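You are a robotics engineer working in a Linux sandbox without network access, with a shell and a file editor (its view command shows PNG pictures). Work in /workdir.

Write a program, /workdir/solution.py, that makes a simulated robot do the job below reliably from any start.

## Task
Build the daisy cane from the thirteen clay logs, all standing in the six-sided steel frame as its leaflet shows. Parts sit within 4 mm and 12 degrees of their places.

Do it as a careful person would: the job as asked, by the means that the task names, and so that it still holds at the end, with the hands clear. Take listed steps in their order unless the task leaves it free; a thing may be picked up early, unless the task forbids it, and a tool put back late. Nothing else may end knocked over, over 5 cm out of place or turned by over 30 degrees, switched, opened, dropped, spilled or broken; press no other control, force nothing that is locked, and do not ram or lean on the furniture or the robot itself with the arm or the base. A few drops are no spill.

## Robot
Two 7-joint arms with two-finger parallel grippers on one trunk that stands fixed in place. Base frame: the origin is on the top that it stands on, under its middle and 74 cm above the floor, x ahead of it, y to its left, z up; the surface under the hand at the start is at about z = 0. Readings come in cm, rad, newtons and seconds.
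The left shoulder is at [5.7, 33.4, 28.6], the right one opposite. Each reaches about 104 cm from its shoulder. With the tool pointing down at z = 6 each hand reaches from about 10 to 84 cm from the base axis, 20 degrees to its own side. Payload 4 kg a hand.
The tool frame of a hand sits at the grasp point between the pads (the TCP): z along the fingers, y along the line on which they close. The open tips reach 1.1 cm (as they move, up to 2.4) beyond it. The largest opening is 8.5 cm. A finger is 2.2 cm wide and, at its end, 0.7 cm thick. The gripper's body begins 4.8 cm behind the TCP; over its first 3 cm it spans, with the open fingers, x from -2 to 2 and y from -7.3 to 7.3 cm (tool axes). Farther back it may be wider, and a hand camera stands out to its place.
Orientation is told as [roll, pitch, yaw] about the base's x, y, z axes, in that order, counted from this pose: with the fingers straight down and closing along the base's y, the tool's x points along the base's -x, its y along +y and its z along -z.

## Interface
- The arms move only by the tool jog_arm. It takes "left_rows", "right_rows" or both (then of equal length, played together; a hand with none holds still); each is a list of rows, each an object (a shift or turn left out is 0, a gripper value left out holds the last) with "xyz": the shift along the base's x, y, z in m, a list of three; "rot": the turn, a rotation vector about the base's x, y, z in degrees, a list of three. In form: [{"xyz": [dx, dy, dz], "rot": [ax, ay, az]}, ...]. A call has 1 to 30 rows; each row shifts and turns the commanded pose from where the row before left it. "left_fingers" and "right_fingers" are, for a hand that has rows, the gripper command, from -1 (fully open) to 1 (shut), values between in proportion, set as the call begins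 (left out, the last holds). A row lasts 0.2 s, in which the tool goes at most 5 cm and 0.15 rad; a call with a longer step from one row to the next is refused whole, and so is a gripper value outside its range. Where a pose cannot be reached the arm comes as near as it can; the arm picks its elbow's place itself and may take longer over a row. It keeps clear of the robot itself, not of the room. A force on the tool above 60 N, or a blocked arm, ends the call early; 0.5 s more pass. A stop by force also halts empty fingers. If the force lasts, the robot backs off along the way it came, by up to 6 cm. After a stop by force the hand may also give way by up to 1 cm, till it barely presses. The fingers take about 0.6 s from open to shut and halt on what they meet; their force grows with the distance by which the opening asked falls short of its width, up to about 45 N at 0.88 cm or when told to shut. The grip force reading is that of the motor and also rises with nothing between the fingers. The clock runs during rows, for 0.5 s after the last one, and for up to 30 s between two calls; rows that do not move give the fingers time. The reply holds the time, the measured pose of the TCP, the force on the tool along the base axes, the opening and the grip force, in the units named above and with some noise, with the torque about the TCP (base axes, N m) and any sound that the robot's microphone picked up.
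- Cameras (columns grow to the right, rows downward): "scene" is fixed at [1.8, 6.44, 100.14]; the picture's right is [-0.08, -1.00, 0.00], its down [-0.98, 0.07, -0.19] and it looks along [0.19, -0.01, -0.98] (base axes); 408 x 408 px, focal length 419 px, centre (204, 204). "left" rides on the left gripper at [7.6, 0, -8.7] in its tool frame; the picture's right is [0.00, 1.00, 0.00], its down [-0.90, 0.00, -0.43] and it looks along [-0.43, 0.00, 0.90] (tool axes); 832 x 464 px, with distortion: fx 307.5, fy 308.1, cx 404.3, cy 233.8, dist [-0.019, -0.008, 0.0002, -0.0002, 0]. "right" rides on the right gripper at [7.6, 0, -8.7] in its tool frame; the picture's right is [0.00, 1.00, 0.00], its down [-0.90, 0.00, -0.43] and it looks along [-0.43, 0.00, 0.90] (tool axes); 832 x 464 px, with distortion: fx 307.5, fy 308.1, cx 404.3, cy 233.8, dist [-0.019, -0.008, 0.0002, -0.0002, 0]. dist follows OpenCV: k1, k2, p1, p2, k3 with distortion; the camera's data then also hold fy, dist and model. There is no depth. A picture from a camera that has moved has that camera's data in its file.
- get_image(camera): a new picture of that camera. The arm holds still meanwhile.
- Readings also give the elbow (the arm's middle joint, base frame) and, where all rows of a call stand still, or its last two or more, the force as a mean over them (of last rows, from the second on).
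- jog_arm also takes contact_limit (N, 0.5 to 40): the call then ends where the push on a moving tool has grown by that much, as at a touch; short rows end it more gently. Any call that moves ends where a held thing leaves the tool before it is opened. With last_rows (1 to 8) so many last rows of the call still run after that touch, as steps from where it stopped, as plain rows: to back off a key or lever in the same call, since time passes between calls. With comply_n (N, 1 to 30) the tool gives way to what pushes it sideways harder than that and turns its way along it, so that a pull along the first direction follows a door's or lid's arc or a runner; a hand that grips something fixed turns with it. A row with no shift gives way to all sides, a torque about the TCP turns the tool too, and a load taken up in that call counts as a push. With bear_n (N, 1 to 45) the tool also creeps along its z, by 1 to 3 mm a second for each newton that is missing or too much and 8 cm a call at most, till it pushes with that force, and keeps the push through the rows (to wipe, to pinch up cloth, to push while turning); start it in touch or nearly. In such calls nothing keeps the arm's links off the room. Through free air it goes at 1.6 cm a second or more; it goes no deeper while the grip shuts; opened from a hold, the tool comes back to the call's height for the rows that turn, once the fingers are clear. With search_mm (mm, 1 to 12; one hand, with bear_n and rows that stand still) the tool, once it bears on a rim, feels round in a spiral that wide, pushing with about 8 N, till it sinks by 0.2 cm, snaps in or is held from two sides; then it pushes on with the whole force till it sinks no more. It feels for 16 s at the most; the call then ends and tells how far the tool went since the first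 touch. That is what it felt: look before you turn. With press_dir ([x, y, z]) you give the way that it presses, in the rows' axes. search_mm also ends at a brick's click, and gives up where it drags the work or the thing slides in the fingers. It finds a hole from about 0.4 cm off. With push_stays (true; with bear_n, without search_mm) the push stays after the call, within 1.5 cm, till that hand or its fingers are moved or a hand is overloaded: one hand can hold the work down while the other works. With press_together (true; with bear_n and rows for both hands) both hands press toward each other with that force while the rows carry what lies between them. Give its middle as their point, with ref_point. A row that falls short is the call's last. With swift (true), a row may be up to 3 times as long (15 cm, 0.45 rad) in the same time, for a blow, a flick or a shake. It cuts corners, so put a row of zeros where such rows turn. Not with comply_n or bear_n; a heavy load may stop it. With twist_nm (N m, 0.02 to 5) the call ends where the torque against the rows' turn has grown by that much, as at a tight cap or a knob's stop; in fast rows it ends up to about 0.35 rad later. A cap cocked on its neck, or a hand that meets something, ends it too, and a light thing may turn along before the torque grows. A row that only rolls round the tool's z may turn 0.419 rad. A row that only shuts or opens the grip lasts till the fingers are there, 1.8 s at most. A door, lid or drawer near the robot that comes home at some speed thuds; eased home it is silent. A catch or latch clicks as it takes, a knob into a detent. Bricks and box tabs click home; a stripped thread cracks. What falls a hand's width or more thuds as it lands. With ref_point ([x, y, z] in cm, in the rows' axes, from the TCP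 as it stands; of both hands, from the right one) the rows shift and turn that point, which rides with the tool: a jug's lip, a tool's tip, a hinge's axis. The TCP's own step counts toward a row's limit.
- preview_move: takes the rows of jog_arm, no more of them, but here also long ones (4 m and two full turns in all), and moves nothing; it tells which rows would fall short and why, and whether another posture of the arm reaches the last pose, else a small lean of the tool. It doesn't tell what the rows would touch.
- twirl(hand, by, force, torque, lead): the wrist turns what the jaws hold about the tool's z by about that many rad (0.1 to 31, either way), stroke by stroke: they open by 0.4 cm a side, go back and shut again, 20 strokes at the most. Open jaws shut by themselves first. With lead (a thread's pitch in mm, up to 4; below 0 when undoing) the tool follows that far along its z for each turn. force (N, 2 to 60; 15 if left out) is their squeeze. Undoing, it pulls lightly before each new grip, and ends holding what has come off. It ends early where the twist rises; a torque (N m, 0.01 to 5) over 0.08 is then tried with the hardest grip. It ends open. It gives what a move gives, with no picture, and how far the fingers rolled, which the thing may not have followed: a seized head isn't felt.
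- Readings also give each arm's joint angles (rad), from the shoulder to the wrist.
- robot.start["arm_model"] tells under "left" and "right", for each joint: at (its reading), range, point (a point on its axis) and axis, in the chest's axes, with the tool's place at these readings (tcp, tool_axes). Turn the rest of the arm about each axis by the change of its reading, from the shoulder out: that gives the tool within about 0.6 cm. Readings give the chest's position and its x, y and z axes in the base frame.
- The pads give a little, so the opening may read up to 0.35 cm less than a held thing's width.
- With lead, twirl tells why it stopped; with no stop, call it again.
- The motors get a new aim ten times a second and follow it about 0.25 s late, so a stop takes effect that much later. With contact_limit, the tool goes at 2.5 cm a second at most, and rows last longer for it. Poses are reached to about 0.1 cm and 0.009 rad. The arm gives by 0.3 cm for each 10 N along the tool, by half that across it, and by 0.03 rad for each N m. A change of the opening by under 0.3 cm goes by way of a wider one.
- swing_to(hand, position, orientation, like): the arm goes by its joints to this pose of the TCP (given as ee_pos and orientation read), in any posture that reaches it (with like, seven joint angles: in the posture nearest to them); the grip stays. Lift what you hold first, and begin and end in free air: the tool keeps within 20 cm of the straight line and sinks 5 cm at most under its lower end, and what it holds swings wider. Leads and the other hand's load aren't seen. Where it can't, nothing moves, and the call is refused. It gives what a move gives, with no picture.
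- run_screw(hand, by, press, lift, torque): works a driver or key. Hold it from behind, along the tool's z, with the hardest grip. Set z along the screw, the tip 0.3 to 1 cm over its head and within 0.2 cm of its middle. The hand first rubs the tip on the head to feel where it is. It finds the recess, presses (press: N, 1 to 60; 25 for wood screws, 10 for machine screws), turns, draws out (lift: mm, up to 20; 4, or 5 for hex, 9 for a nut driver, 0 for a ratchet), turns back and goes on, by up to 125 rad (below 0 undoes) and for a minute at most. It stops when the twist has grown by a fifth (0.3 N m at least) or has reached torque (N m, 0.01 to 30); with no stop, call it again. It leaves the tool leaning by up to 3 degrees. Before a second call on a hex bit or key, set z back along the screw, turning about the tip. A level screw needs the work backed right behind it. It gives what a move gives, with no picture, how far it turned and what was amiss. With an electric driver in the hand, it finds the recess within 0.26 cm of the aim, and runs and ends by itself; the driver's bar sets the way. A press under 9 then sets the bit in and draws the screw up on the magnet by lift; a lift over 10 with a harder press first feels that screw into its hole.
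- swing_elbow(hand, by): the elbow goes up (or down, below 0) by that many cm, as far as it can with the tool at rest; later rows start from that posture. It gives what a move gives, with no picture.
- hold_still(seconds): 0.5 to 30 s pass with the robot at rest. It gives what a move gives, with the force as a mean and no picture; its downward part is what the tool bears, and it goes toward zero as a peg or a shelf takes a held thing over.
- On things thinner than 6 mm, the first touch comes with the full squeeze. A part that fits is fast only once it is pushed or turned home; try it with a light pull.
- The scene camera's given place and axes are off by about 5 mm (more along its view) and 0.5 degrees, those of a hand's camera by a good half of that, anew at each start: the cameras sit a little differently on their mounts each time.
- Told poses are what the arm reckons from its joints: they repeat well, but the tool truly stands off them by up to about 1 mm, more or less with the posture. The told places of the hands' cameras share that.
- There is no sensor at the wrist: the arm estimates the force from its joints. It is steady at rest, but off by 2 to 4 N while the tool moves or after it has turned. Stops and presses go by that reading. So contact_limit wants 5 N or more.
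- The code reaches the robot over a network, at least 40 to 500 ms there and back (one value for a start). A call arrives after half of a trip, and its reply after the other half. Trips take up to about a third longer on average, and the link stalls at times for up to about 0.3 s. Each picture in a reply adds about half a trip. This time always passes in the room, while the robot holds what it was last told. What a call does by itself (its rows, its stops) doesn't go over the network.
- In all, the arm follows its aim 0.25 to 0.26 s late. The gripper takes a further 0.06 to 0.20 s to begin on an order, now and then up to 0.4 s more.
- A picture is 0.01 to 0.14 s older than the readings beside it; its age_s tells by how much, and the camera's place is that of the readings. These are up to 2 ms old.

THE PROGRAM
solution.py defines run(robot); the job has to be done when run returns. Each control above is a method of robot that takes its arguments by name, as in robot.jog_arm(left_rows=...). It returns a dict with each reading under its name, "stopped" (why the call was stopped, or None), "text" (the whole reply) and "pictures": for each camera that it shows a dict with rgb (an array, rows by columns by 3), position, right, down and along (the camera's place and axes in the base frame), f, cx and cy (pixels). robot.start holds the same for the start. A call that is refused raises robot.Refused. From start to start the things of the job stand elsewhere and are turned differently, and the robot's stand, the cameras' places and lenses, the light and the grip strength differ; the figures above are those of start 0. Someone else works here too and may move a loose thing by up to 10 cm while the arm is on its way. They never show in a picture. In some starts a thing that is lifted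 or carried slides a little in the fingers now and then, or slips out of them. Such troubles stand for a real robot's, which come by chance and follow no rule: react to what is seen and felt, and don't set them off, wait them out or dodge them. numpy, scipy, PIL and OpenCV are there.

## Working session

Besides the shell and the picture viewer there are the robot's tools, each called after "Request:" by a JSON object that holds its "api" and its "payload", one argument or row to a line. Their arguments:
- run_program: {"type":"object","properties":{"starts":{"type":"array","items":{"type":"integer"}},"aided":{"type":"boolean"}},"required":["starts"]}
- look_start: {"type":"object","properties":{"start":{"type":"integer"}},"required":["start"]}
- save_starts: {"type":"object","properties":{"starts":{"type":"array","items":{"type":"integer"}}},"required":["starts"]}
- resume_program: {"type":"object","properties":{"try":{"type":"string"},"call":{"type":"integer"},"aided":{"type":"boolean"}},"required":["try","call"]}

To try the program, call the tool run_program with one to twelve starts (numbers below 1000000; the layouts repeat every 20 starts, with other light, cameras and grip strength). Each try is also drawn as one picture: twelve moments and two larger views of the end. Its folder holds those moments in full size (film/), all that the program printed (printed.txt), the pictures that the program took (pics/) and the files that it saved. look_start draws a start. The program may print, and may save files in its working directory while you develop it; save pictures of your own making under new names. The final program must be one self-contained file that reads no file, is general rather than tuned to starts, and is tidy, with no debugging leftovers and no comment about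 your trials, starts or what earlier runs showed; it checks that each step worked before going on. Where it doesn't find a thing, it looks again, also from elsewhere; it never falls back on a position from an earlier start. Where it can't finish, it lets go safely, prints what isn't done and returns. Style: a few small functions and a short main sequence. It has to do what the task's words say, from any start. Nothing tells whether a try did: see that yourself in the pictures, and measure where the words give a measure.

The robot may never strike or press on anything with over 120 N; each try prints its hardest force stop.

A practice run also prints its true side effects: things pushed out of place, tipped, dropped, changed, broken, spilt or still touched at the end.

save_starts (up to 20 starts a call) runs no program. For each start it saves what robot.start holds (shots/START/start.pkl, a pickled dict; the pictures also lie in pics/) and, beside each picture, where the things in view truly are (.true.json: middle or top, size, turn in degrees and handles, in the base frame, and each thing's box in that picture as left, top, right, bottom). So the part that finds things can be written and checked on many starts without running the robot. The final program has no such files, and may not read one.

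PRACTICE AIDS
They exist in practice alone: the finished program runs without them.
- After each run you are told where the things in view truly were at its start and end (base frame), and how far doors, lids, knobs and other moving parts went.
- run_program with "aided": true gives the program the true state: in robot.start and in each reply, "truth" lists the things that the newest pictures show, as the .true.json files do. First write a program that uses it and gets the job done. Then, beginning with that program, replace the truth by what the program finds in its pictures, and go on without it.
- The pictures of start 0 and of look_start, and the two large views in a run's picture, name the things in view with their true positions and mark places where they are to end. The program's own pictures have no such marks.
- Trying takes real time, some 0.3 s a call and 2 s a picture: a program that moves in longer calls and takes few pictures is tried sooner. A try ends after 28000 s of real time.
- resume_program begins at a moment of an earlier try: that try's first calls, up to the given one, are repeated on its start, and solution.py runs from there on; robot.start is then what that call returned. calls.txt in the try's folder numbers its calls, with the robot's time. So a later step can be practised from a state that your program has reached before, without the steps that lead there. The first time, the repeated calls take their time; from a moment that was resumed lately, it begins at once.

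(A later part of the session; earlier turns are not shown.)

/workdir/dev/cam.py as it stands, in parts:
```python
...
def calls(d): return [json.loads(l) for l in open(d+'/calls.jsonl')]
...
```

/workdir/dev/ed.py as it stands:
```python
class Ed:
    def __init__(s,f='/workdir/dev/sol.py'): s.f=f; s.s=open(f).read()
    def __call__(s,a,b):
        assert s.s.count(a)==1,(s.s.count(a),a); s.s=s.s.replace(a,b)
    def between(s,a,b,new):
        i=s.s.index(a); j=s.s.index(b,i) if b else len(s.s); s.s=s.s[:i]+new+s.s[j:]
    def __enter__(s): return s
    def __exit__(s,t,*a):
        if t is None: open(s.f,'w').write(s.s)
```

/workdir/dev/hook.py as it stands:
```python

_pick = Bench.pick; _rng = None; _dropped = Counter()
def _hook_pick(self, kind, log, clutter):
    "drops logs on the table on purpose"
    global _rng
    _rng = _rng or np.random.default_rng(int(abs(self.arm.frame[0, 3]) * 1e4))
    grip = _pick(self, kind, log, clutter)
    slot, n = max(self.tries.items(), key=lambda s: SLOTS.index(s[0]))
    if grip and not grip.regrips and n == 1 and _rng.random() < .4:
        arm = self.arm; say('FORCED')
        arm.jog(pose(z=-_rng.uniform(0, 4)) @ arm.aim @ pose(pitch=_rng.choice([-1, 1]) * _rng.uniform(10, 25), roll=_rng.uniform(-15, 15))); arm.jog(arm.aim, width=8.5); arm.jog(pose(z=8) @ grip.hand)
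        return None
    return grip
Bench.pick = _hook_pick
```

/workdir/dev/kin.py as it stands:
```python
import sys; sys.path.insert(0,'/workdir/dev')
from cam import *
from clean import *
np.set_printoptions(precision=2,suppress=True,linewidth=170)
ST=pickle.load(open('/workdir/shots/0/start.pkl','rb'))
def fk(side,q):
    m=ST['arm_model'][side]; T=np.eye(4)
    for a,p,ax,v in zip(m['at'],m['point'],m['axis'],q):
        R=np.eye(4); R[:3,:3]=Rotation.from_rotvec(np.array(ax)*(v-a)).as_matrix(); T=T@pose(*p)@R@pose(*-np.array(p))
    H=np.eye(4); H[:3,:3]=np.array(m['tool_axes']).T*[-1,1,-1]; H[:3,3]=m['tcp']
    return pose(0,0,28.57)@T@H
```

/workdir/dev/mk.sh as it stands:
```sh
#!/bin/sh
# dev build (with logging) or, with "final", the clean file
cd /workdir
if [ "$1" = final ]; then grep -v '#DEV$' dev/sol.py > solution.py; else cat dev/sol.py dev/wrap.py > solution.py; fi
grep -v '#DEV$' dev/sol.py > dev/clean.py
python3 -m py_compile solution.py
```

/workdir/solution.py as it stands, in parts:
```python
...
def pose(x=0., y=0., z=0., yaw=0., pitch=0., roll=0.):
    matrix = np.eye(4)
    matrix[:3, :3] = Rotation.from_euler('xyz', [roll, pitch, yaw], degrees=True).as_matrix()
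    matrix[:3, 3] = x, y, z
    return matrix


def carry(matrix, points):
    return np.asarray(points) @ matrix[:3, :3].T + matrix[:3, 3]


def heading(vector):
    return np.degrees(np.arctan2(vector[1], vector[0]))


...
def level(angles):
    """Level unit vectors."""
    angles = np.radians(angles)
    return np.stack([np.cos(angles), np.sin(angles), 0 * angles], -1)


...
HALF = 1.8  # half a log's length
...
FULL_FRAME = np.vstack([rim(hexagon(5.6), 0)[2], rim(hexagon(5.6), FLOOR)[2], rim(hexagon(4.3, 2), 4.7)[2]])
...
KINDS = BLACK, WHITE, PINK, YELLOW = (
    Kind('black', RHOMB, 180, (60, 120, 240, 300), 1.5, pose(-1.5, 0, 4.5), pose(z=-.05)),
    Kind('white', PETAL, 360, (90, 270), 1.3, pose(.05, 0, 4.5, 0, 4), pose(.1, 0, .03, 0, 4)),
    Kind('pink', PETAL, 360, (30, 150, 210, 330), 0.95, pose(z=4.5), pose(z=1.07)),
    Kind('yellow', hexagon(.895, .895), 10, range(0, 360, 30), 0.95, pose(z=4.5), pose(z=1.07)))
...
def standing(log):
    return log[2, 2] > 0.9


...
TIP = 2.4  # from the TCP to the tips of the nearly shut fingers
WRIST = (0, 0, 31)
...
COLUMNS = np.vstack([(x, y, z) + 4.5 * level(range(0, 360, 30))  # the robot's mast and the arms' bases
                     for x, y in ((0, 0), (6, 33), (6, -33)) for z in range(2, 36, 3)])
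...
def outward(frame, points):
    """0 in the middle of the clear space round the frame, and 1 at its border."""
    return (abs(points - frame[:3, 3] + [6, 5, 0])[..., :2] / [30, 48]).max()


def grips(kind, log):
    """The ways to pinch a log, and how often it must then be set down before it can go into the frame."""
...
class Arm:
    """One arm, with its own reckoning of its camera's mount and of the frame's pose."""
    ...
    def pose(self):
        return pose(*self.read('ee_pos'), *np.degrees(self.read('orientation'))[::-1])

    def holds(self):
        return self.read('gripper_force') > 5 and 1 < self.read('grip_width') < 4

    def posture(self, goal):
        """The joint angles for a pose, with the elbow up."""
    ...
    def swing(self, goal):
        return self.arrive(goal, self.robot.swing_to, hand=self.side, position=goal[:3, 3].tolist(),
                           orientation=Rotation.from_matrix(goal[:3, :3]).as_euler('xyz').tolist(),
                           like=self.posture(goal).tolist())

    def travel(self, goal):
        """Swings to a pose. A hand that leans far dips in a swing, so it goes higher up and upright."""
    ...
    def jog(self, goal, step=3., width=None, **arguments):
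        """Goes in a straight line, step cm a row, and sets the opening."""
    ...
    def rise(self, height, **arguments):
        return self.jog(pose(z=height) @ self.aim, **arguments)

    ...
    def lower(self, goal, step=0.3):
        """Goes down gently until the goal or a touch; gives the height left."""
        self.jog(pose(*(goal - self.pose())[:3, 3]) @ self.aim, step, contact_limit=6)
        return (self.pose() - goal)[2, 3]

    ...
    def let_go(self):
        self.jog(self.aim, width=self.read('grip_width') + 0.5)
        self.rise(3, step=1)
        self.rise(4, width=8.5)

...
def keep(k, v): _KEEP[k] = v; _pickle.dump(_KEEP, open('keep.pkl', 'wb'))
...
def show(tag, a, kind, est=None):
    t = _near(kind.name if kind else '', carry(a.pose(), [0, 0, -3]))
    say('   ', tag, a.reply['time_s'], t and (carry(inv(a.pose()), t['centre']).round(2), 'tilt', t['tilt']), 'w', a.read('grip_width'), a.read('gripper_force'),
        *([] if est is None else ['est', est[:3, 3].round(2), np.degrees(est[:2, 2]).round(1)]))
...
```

```bash
cd /workdir && export PYTHONPATH=dev:$PYTHONPATH OMP_NUM_THREADS=1 && python3 - <<'E'
from ed import Ed
with Ed() as e:
    e.between("def grips(kind, log):","# ---------------------------------------------------------------- moving",'''def end_grips(kind, log):
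    """The ways to pinch a log by an end, so that it can be set down standing."""
    depth = kind.depth if standing(log) else 2.1
    for flip, turn, lean in product((0, 180), range(0, 360, 30), (0, 15, -15, 30, -30, 60)):
        across, turned = kind.body @ level(turn + 90), log @ pose(roll=flip)
        tips = turned @ pose(yaw=turn) @ pose(0, (across.max() + across.min()) / 2, HALF - depth, 0, lean)
        if not standing(log):
            tips[2, 3] = log[2, 3] - kind.thickness / 2 + 0.1 + 1.1 * abs(tips[2, 0])
        if abs(tips[2, 1]) < 0.26 and -35 < heading((tips[2, 2], -tips[2, 0])) < 65:
            hand = tips @ pose(z=TIP)
            yield Grip(hand, inv(turned) @ hand, np.ptp(across), int(lean != 0 or turn not in kind.turns))


def middle_grips(kind, log):
    """The ways to pinch a lying log from above, only to lay it where there is more room."""
    body = carry(log, kind.body)
    for yaw, lean in product(heading(log[:, 2]) + np.arange(0, 360, 90), (0, -30, 30)):
        hand = pose(*log[:2, 3], log[2, 3] - (0 if lean else 0.5), yaw, lean) @ pose(z=TIP)
        hold = inv(pose(*log[:2, 3], body[:, 2].min() + HALF)) @ hand
        yield Grip(hand, hold, np.ptp(body @ hand[:3, 1]), 2)


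def effort(arm, hand, width, clutter):
    """How awkward a hand's pose is: near other things, the end of the arm's reach or the clear space's border.

    A straight wrist, or one rolled to its stop, also counts: the elbow wanders there.
    """
    boxes = [(0, 0, 1.1, width / 2 + 1.2, TIP), (0, 0, 1.2, width / 2 + 1.8, 1.7),  # x, z and half sizes
             (0, 5, 2, 6.5, 3), (-6, 10, 4.3, 3, 2.5), (0, 22, 4.7, 4.7, 14.5)]
    near, wrist = carry(inv(hand), clutter), carry(hand, WRIST)
    gap = min((abs(near - (x, 0, z)) - half).max(1).min() for x, z, *half in boxes)
    stretch = abs(norm(wrist - arm.shoulder) - 48.5)
    out = outward(arm.frame, np.array([wrist, wrist + (0, 8 * arm.sign, 0), carry(hand, (-10, 0, 9))]))
    *_, bend, roll = abs(arm.posture(hand))
    strain = (stretch / 17) ** 8 + 12 * max(0, 0.4 - bend) + 8 * max(0, roll - 2.7)
    return 15 * max(0, 0.4 - gap) + strain + 15 * out ** 12 + out - hand[2, 2]


''')
    e("""        return np.array([-self.sign * np.radians(heading(wrist)), lift, 0, elbow,
                         self.sign * twist, bend, self.sign * np.clip(roll, -2.9, 2.9)])""",
      """        swivel = np.radians(heading(wrist))
        return np.array([-self.sign * swivel, lift, 0, elbow, self.sign * twist, bend, self.sign * roll])""")
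    e("like=self.posture(goal).tolist())","like=np.clip(self.posture(goal), -2.9, 2.9).tolist())")
    e("""        for hand in (self.aim, goal):
            if hand[2, 2] <= 0.89:
                self.swing(pose(*carry(hand, WRIST)[:2], 18, heading(hand[:, 1]) - 90))
""","""        if leans(self.aim) and not self.swing(upright(self.aim)):
            self.jog(upright(self.aim))
        if leans(goal):
            self.swing(upright(goal))
""")
    e("if min(self.aim[2, 2], goal[2, 2]) > 0.89:","if not (leans(self.aim) or leans(goal)):")
    e("def lookouts(",'''def leans(hand):
    return hand[2, 2] < 0.89


def upright(hand):
    """A pose in free air with the fingers straight down and the wrist over the same spot."""
    return pose(*carry(hand, WRIST)[:2], 18, heading(hand[:, 1]) - 90)


def lookouts(''')
    e("""        for arm, grip in sorted(product(self.arms, grips(kind, log)), key=cost)[:20]:""",
      """        grips = [*end_grips(kind, log), *([] if standing(log) else middle_grips(kind, log))]
        for arm, grip in sorted(product(self.arms, grips), key=cost)[:20]:""")
    e("Grip = namedtuple('Grip', 'hand hold width regrips')","""# The hand's pose, the same told from the log, and how often the log must be set down before it goes in.
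Grip = namedtuple('Grip', 'hand hold width regrips')""")
    e("""            if arm.holds() and arm.travel(pose(z=8) @ log @ hold):
                if arm.rise(-5) and arm.lower(log @ hold) < 1:
                    show('aside', arm, None)  #DEV
                    return arm.let_go()
                arm.jog(pose(z=8) @ log @ hold)
        if arm.holds() and arm.travel(pose(z=8) @ grip.hand):
            arm.lower(grip.hand)
        arm.let_go()
""","""            if arm.travel(pose(z=8) @ log @ hold) and arm.holds():
                if arm.rise(-5) and arm.lower(log @ hold) < 1:
                    show('aside', arm, None)  #DEV
                    return
                arm.jog(pose(z=8) @ log @ hold)
            if not arm.holds():
                return
        arm.travel(pose(z=8) @ grip.hand)
        arm.lower(pose(z=(grip.hand - arm.aim)[2, 3]) @ arm.aim)
""")
    e('"""Stands the held log on a free spot near the frame."""','"""Sets the held log down on a free spot near the frame, or else where it came from."""')
    e("self.tries[slot] < 5 and not","self.tries[slot] < 8 and not")
    e("if bench.tries[slot] > 7:","if bench.tries[slot] > 9:")
E
dev/mk.sh; cat dev/hook.py >> solution.py; python3 - <<'E'
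from kin import *
import time
class R: start=ST
# offline: chosen grips for all logs of all layouts
from collections import Counter
cnt=Counter(); t0=time.time()
for d in sorted(glob.glob('/workdir/runs/01[79]*'))[:20]:
    K=pickle.load(open(d+'/keep.pkl','rb')); arms=[Arm(R,'right'),Arm(R,'left')]
    for a in arms: a.frame=K[a.side][0]
    T={}
    for c in calls(d)[:50]:
        for t in c['truth'] or []:
            if 'log' in t['name']: T[tuple(np.round(t['centre']))]=t
    L=[([k for k in KINDS if k.name in t['name']][0],pose(*t['centre'],t['yaw'])) for t in T.values()]
    for k,log in L:
        cl=np.vstack([COLUMNS,carry(arms[0].frame,FULL_FRAME)]+[carry(l,kk.top) for kk,l in L if norm(l[:3,3]-log[:3,3])>1.5])
        cost=lambda w: effort(w[0],w[1].hand,w[1].width,cl)+(0,3+2*w[1].width)[w[1].regrips]
        w=min(product(arms,[g for g in end_grips(k,log) if not g.regrips]),key=cost); cnt[round(cost(w))]+=1
        if cost(w)>3: print(d[-2:],k.name,log[:2,3],w[0].side,round(cost(w),1))
print(sorted(cnt.items()),time.time()-t0)
E
```

```text
23 pink [ 21.9 -34.2] left 4.9
25 black [ 4.3 24.3] right 18.7
25 white [33.9 29.6] right 4.0
26 pink [ 28.3 -31.3] left 3.3
30 pink [ 32.4 -36.8] right 6.6
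32 yellow [ 32.8 -32.3] right 6.5
34 pink [ 27.  -37.4] left 23.3
35 black [29.9 33.3] right 8.4
[(-1, 133), (0, 102), (1, 12), (2, 2), (3, 4), (4, 1), (5, 1), (7, 2), (8, 1), (19, 1), (23, 1)] 5.6061718463897705
```

Request:
{"api": "run_program", "payload": {
  "starts": [52,53,54,55,56,57,58,59],
  "aided": true
}}

```text
start 52: the program ran to its end; ended at 3245 s after 1661 calls; force stops 0; side effects: none; picture: runs/022_start52/film.png
truly, at the start (base frame, cm): black filler log middle [12.3, 5.0, 1.8], turned 173.0 degrees; black filler log middle [40.4, 12.2, 1.8], turned 1.0 degrees; black filler log middle [16.4, 8.2, 1.8], turned 6.0 degrees; black filler log middle [30.7, -10.7, 1.8], turned 67.0 degrees; black filler log middle [35.0, 14.7, 1.8], turned 34.0 degrees; white petal log middle [16.6, 15.2, 1.8], turned 154.0 degrees; pink petal log middle [37.8, 1.3, 1.8], turned -58.0 degrees; white petal log middle [28.4, 23.4, 1.8], turned 81.0 degrees; pink petal log middle [16.7, -26.3, 1.8], turned 99.0 degrees; white petal log middle [18.9, -12.6, 1.8], turned -161.0 degrees; pink petal log middle [43.4, -19.8, 1.8], turned 165.0 degrees; round yellow log middle [32.8, -32.3, 1.8], turned 170.0 degrees; cane leaflet middle [57.3, 4.5, 13.3], turned -89.0 degrees; steel cane frame middle [28.0, 0.0, 1.1], turned -90.0 degrees; slotted rail middle [30.5, 30.5, 1.0], turned 0.0 degrees; slotted rail middle [30.5, 35.4, 1.0], turned 0.0 degrees
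truly, at the end (base frame, cm): black filler log middle [28.0, -3.5, 2.7], turned 93.0 degrees; black filler log middle [25.0, -1.8, 2.7], turned 30.0 degrees; black filler log middle [28.0, 3.6, 2.7], turned 90.0 degrees; black filler log middle [31.1, -1.7, 2.7], turned -30.0 degrees; black filler log middle [31.0, 1.7, 2.7], turned -151.0 degrees; black filler log middle [25.0, 1.7, 2.7], turned 152.0 degrees; white petal log middle [29.2, -2.2, 2.7], turned -59.0 degrees; pink petal log middle [30.4, -0.1, 2.7], turned 0.0 degrees; white petal log middle [25.6, 0.0, 2.7], turned -180.0 degrees; pink petal log middle [26.8, 2.2, 2.7], turned 121.0 degrees; white petal log middle [29.2, 2.2, 2.7], turned 56.0 degrees; pink petal log middle [38.6, -18.4, 1.4], turned 59.0 degrees
Stopped: a pink log does not go into its place.
Not in place: pink log at -120 degrees, yellow log at 0 degrees
{'FORCED': 5, 'ASIDE': 186, 'AGAIN': 3, 'REFUSED': 378}

start 53: the program ran to its end; ended at 1509 s after 725 calls; force stops 0; side effects: none; picture: runs/022_start53/film.png
truly, at the start (base frame, cm): black filler log middle [20.6, -13.2, 1.8], turned -156.0 degrees; black filler log middle [15.1, -4.4, 1.8], turned 35.0 degrees; black filler log middle [25.6, -14.2, 1.8], turned 26.0 degrees; black filler log middle [35.7, -18.5, 1.8], turned 131.0 degrees; black filler log middle [13.4, 15.8, 1.8], turned -40.0 degrees; white petal log middle [38.2, 26.4, 1.8], turned -149.0 degrees; pink petal log middle [23.4, -19.5, 1.8], turned 169.0 degrees; white petal log middle [38.2, 10.8, 1.8], turned 175.0 degrees; pink petal log middle [31.9, 20.1, 1.8], turned -121.0 degrees; white petal log middle [20.8, 15.1, 1.8], turned -109.0 degrees; pink petal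 log middle [18.1, 5.6, 1.8], turned 116.0 degrees; round yellow log middle [41.1, -3.9, 1.8], turned -135.0 degrees; sign post middle [37.0, 51.3, 11.2], turned -90.0 degrees; sign post middle [37.0, 55.7, 11.2], turned -90.0 degrees; cane leaflet middle [56.9, 0.3, 13.3], turned -89.0 degrees; steel cane frame middle [28.0, 5.0, 1.1], turned -90.0 degrees
truly, at the end (base frame, cm): black filler log middle [28.0, 8.5, 2.7], turned 90.0 degrees; black filler log middle [28.0, 1.5, 2.7], turned -91.0 degrees; black filler log middle [24.9, 3.2, 2.7], turned 30.0 degrees; black filler log middle [30.9, 3.4, 2.7], turned 149.0 degrees; black filler log middle [24.9, 6.8, 2.7], turned 150.0 degrees; black filler log middle [31.1, 6.8, 2.7], turned 29.0 degrees; white petal log middle [25.6, 5.0, 2.7], turned -180.0 degrees; pink petal log middle [30.3, 5.0, 2.7], turned 2.0 degrees; white petal log middle [29.3, 7.1, 2.7], turned 61.0 degrees; pink petal log middle [26.8, 2.9, 2.7], turned -121.0 degrees; white petal log middle [29.2, 2.9, 2.7], turned -60.0 degrees; pink petal log middle [26.8, 7.1, 2.7], turned 121.0 degrees; round yellow log middle [28.0, 5.0, 2.7], turned -135.0 degrees
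The cane is built.
{'FORCED': 4, 'REFUSED': 4, 'ASIDE': 4, 'AGAIN': 1, 'MISSED': 1}

start 54: the program ran to its end; ended at 2297 s after 1052 calls; force stops 0; side effects: none; picture: runs/022_start54/film.png
truly, at the start (base frame, cm): black filler log middle [44.3, 3.7, 1.8], turned 162.0 degrees; black filler log middle [35.3, -33.6, 1.8], turned -119.0 degrees; black filler log middle [43.3, -37.1, 1.8], turned -54.0 degrees; black filler log middle [46.0, -18.9, 1.8], turned -73.0 degrees; black filler log middle [43.4, -49.4, 1.8], turned 17.0 degrees; black filler log middle [24.2, -21.9, 1.8], turned -152.0 degrees; white petal log middle [30.2, 10.3, 1.8], turned 139.0 degrees; pink petal log middle [27.0, -37.4, 1.8], turned -152.0 degrees; white petal log middle [41.7, -2.2, 1.8], turned -44.0 degrees; pink petal log middle [44.0, -9.8, 1.8], turned 139.0 degrees; white petal log middle [28.6, -27.0, 1.8], turned 126.0 degrees; pink petal log middle [40.5, -26.2, 1.8], turned 131.0 degrees; round yellow log middle [24.4, -11.4, 1.8], turned 18.0 degrees; sign post middle [42.0, 31.3, 11.2], turned -90.0 degrees; slotted rail middle [35.5, 15.5, 1.0], turned 0.0 degrees; sign post middle [42.0, 35.7, 11.2], turned -90.0 degrees
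truly, at the end (base frame, cm): black filler log middle [33.0, -11.6, 2.7], turned -93.0 degrees; black filler log middle [33.0, -18.5, 2.7], turned 89.0 degrees; black filler log middle [29.9, -16.8, 2.7], turned -149.0 degrees; black filler log middle [36.1, -16.8, 2.7], turned -31.0 degrees; black filler log middle [30.0, -13.1, 2.7], turned 149.0 degrees; black filler log middle [36.1, -13.2, 2.7], turned -148.0 degrees; white petal log middle [30.6, -15.1, 2.7], turned -180.0 degrees; pink petal log middle [35.5, -15.1, 2.7], turned 1.0 degrees; white petal log middle [34.2, -13.0, 2.7], turned 60.0 degrees; pink petal log middle [31.8, -17.0, 2.7], turned -121.0 degrees; white petal log middle [34.3, -17.1, 2.7], turned -61.0 degrees; pink petal log middle [31.8, -13.0, 2.7], turned 120.0 degrees; round yellow log middle [33.1, -15.0, 2.7], turned 168.0 degrees
The cane is built.
{'FORCED': 5, 'ASIDE': 12, 'REFUSED': 4, 'MISSED': 1, 'AGAIN': 3}

start 55: the program ran to its end; ended at 2199 s after 936 calls; force stops 0; side effects: none; picture: runs/022_start55/film.png
truly, at the start (base frame, cm): black filler log middle [29.9, 33.3, 1.8], turned -36.0 degrees; black filler log middle [28.2, -1.4, 1.8], turned 4.0 degrees; black filler log middle [47.4, 12.4, 1.8], turned 98.0 degrees; black filler log middle [32.2, 0.0, 1.8], turned -46.0 degrees; black filler log middle [13.0, 3.0, 1.8], turned 68.0 degrees; black filler log middle [45.2, 23.3, 1.8], turned -56.0 degrees; white petal log middle [30.9, 27.6, 1.8], turned -29.0 degrees; pink petal log middle [32.5, -6.2, 1.8], turned -88.0 degrees; white petal log middle [16.3, 28.0, 1.8], turned -70.0 degrees; pink petal log middle [48.3, -7.3, 1.8], turned 18.0 degrees; white petal log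 middle [17.8, 14.0, 1.8], turned -148.0 degrees; pink petal log middle [23.0, -4.2, 1.8], turned -179.0 degrees; round yellow log middle [43.2, 13.7, 1.8], turned -99.0 degrees; sign post middle [42.0, 56.3, 11.2], turned -90.0 degrees; sign post middle [42.0, 60.7, 11.2], turned -90.0 degrees; stepped cheek middle [32.0, 56.3, 6.6], turned -90.0 degrees
truly, at the end (base frame, cm): black filler log middle [32.9, 13.5, 2.7], turned -91.0 degrees; black filler log middle [33.0, 6.5, 2.7], turned -89.0 degrees; black filler log middle [36.0, 8.4, 2.7], turned -30.0 degrees; black filler log middle [36.0, 11.7, 2.7], turned -149.0 degrees; black filler log middle [29.9, 11.7, 2.7], turned -30.0 degrees; black filler log middle [29.9, 8.3, 2.7], turned -149.0 degrees; white petal log middle [30.5, 9.9, 2.7], turned -179.0 degrees; pink petal log middle [31.7, 7.9, 2.7], turned -122.0 degrees; white petal log middle [34.2, 8.0, 2.7], turned -59.0 degrees; pink petal log middle [31.8, 12.0, 2.7], turned 120.0 degrees; white petal log middle [34.2, 12.1, 2.7], turned 60.0 degrees; pink petal log middle [35.3, 10.1, 2.7], turned 1.0 degrees; round yellow log middle [33.0, 10.0, 2.7], turned -101.0 degrees
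Not in place: black log at 150 degrees
{'FORCED': 6, 'ASIDE': 8, 'REFUSED': 4, 'AGAIN': 3}

start 56: the program ran to its end; ended at 1966 s after 887 calls; force stops 0; side effects: none; picture: runs/022_start56/film.png
truly, at the start (base frame, cm): black filler log middle [43.9, -18.0, 1.8], turned -84.0 degrees; black filler log middle [35.0, 16.9, 1.8], turned -135.0 degrees; black filler log middle [31.1, -28.7, 1.8], turned 9.0 degrees; black filler log middle [41.0, -36.2, 1.8], turned -90.0 degrees; black filler log middle [28.4, 9.6, 1.8], turned 20.0 degrees; black filler log middle [44.9, 7.9, 1.8], turned -119.0 degrees; white petal log middle [46.7, 3.0, 1.8], turned -70.0 degrees; pink petal log middle [33.4, -21.3, 1.8], turned 113.0 degrees; white petal log middle [16.0, 1.2, 1.8], turned -179.0 degrees; pink petal log middle [21.8, -9.8, 1.8], turned 39.0 degrees; white petal log middle [10.8, 0.1, 1.8], turned 62.0 degrees; pink petal log middle [38.2, -22.7, 1.8], turned -93.0 degrees; round yellow log middle [47.3, -11.4, 1.8], turned -24.0 degrees; cane leaflet middle [61.6, -7.8, 13.3], turned -91.0 degrees; steel cane frame middle [33.0, -5.0, 1.1], turned -90.0 degrees; slotted rail middle [35.5, 25.5, 1.0], turned 0.0 degrees
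truly, at the end (base frame, cm): black filler log middle [36.1, -6.8, 2.7], turned -29.0 degrees; black filler log middle [29.9, -6.7, 2.7], turned -151.0 degrees; black filler log middle [30.0, -3.2, 2.7], turned 150.0 degrees; black filler log middle [33.0, -1.6, 2.7], turned -92.0 degrees; black filler log middle [36.1, -3.2, 2.7], turned 30.0 degrees; black filler log middle [33.0, -8.5, 2.7], turned -89.0 degrees; white petal log middle [34.2, -2.9, 2.7], turned 60.0 degrees; pink petal log middle [31.9, -7.2, 2.7], turned -119.0 degrees; white petal log middle [34.2, -7.1, 2.7], turned -59.0 degrees; pink petal log middle [31.8, -3.0, 2.7], turned 121.0 degrees; white petal log middle [30.6, -4.9, 2.7], turned 180.0 degrees; pink petal log middle [35.4, -5.0, 2.7], turned 0.0 degrees; round yellow log middle [33.1, -5.1, 2.7], turned -26.0 degrees
The cane is built.
{'FORCED': 5, 'ASIDE': 5, 'MISSED': 3, 'AGAIN': 2, 'DROP': 1, 'REFUSED': 2}

start 57: the program ran to its end; ended at 1952 s after 889 calls; force stops 0; side effects: none; picture: runs/022_start57/film.png
truly, at the start (base frame, cm): black filler log middle [18.1, 17.2, 1.8], turned -6.0 degrees; black filler log middle [34.9, 22.0, 1.8], turned -19.0 degrees; black filler log middle [19.4, 3.6, 1.8], turned 135.0 degrees; black filler log middle [44.5, -7.9, 1.8], turned -28.0 degrees; black filler log middle [42.3, 5.7, 1.8], turned -44.0 degrees; black filler log middle [13.1, 11.2, 1.8], turned -82.0 degrees; white petal log middle [25.2, 9.8, 1.8], turned -31.0 degrees; pink petal log middle [18.0, -17.1, 1.8], turned 53.0 degrees; white petal log middle [44.6, 12.2, 1.8], turned 53.0 degrees; pink petal log middle [28.8, -14.1, 1.8], turned 5.0 degrees; white petal log middle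 [14.2, 0.5, 1.8], turned -44.0 degrees; pink petal log middle [36.8, -14.3, 1.8], turned -135.0 degrees; round yellow log middle [9.5, 6.6, 1.8], turned 66.0 degrees; sign post middle [37.0, 46.3, 11.2], turned -90.0 degrees; slotted rail middle [30.5, 30.5, 1.0], turned 0.0 degrees; sign post middle [37.0, 50.7, 11.2], turned -90.0 degrees
truly, at the end (base frame, cm): black filler log middle [25.0, 1.8, 2.7], turned 151.0 degrees; black filler log middle [28.0, 3.6, 2.7], turned 89.0 degrees; black filler log middle [31.1, 1.7, 2.7], turned -151.0 degrees; black filler log middle [28.0, -3.5, 2.7], turned 89.0 degrees; black filler log middle [31.1, -1.8, 2.7], turned -31.0 degrees; black filler log middle [25.0, -1.8, 2.7], turned 30.0 degrees; white petal log middle [29.2, -2.1, 2.7], turned -61.0 degrees; pink petal log middle [30.3, -0.1, 2.7], turned 0.0 degrees; white petal log middle [25.7, 0.1, 2.7], turned -179.0 degrees; pink petal log middle [26.8, -2.0, 2.7], turned -120.0 degrees; white petal log middle [29.1, 2.1, 2.7], turned 59.0 degrees; pink petal log middle [26.9, 2.2, 2.7], turned 120.0 degrees; round yellow log middle [28.0, 0.0, 2.7], turned 63.0 degrees
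The cane is built.
{'FORCED': 5, 'ASIDE': 12, 'REFUSED': 7, 'AGAIN': 1}

start 58: the program ran to its end; ended at 1567 s after 712 calls; force stops 0; side effects: none; picture: runs/022_start58/film.png
truly, at the start (base frame, cm): black filler log middle [20.5, 23.9, 1.8], turned 15.0 degrees; black filler log middle [44.3, -2.1, 1.8], turned -81.0 degrees; black filler log middle [14.4, 19.4, 1.8], turned 40.0 degrees; black filler log middle [38.1, -1.9, 1.8], turned 85.0 degrees; black filler log middle [45.7, 13.7, 1.8], turned 153.0 degrees; black filler log middle [19.6, 19.4, 1.8], turned -120.0 degrees; white petal log middle [19.0, 12.9, 1.8], turned -120.0 degrees; pink petal log middle [16.4, -15.5, 1.8], turned 164.0 degrees; white petal log middle [19.7, 29.7, 1.8], turned 120.0 degrees; pink petal log middle [23.5, -11.0, 1.8], turned -79.0 degrees; white petal log middle [43.5, 33.1, 1.8], turned 170.0 degrees; pink petal log middle [21.5, 5.5, 1.8], turned -47.0 degrees; round yellow log middle [40.8, -7.1, 1.8], turned 139.0 degrees; slotted rail middle [35.5, 40.5, 1.0], turned 0.0 degrees; sign post middle [42.0, 56.3, 11.2], turned -90.0 degrees; slotted rail middle [35.5, 45.4, 1.0], turned 0.0 degrees
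truly, at the end (base frame, cm): black filler log middle [33.0, 13.5, 2.7], turned 90.0 degrees; black filler log middle [30.0, 8.2, 2.7], turned 29.0 degrees; black filler log middle [29.9, 11.8, 2.7], turned 150.0 degrees; black filler log middle [36.1, 8.3, 2.7], turned -30.0 degrees; black filler log middle [36.0, 11.8, 2.7], turned 31.0 degrees; black filler log middle [33.0, 6.5, 2.7], turned -91.0 degrees; white petal log middle [34.2, 12.2, 2.7], turned 62.0 degrees; pink petal log middle [31.7, 8.0, 2.7], turned -119.0 degrees; white petal log middle [34.2, 7.9, 2.7], turned -59.0 degrees; pink petal log middle [35.4, 10.0, 2.7], turned 0.0 degrees; white petal log middle [30.6, 10.0, 2.7], turned 180.0 degrees; pink petal log middle [31.8, 12.1, 2.7], turned 121.0 degrees; round yellow log middle [33.1, 9.8, 2.7], turned -78.0 degrees
The cane is built.
{'FORCED': 3, 'ASIDE': 5, 'REFUSED': 1, 'AGAIN': 1, 'STUCK': 1}

start 59: the program ran to its end; ended at 1971 s after 887 calls; force stops 0; side effects: none; picture: runs/022_start59/film.png
truly, at the start (base frame, cm): black filler log middle [45.5, 9.7, 1.8], turned -17.0 degrees; black filler log middle [13.2, -2.2, 1.8], turned -51.0 degrees; black filler log middle [20.7, -12.6, 1.8], turned -175.0 degrees; black filler log middle [37.1, -9.5, 1.8], turned -61.0 degrees; black filler log middle [43.3, 5.1, 1.8], turned -90.0 degrees; black filler log middle [48.2, 21.2, 1.8], turned 125.0 degrees; white petal log middle [28.9, -5.4, 1.8], turned -53.0 degrees; pink petal log middle [37.3, -28.0, 1.8], turned 113.0 degrees; white petal log middle [31.4, 15.6, 1.8], turned -36.0 degrees; pink petal log middle [30.7, -18.4, 1.8], turned -52.0 degrees; white petal log middle [19.4, 17.5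, 1.8], turned 36.0 degrees; pink petal log middle [43.3, -2.1, 1.8], turned -131.0 degrees; round yellow log middle [29.8, -10.9, 1.8], turned 149.0 degrees; cane leaflet middle [62.6, 2.3, 13.3], turned -88.0 degrees; steel cane frame middle [33.0, 5.0, 1.1], turned -90.0 degrees; slotted rail middle [35.5, 35.5, 1.0], turned 0.0 degrees
truly, at the end (base frame, cm): black filler log middle [32.9, 8.4, 2.7], turned 91.0 degrees; black filler log middle [33.0, 1.4, 2.7], turned -89.0 degrees; black filler log middle [29.9, 6.8, 2.7], turned -30.0 degrees; black filler log middle [36.0, 3.3, 2.7], turned 149.0 degrees; black filler log middle [36.0, 6.8, 2.7], turned 30.0 degrees; black filler log middle [30.0, 3.2, 2.7], turned 30.0 degrees; white petal log middle [34.3, 2.9, 2.7], turned -61.0 degrees; pink petal log middle [31.8, 6.9, 2.7], turned 119.0 degrees; white petal log middle [34.3, 7.1, 2.7], turned 63.0 degrees; pink petal log middle [32.0, 2.9, 2.7], turned -121.0 degrees; white petal log middle [30.5, 4.9, 2.7], turned 178.0 degrees; pink petal log middle [35.3, 4.9, 2.7], turned 0.0 degrees; round yellow log middle [33.0, 5.0, 2.7], turned 145.0 degrees
The cane is built.
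{'FORCED': 5, 'ASIDE': 8, 'MISSED': 2, 'REFUSED': 1}
```

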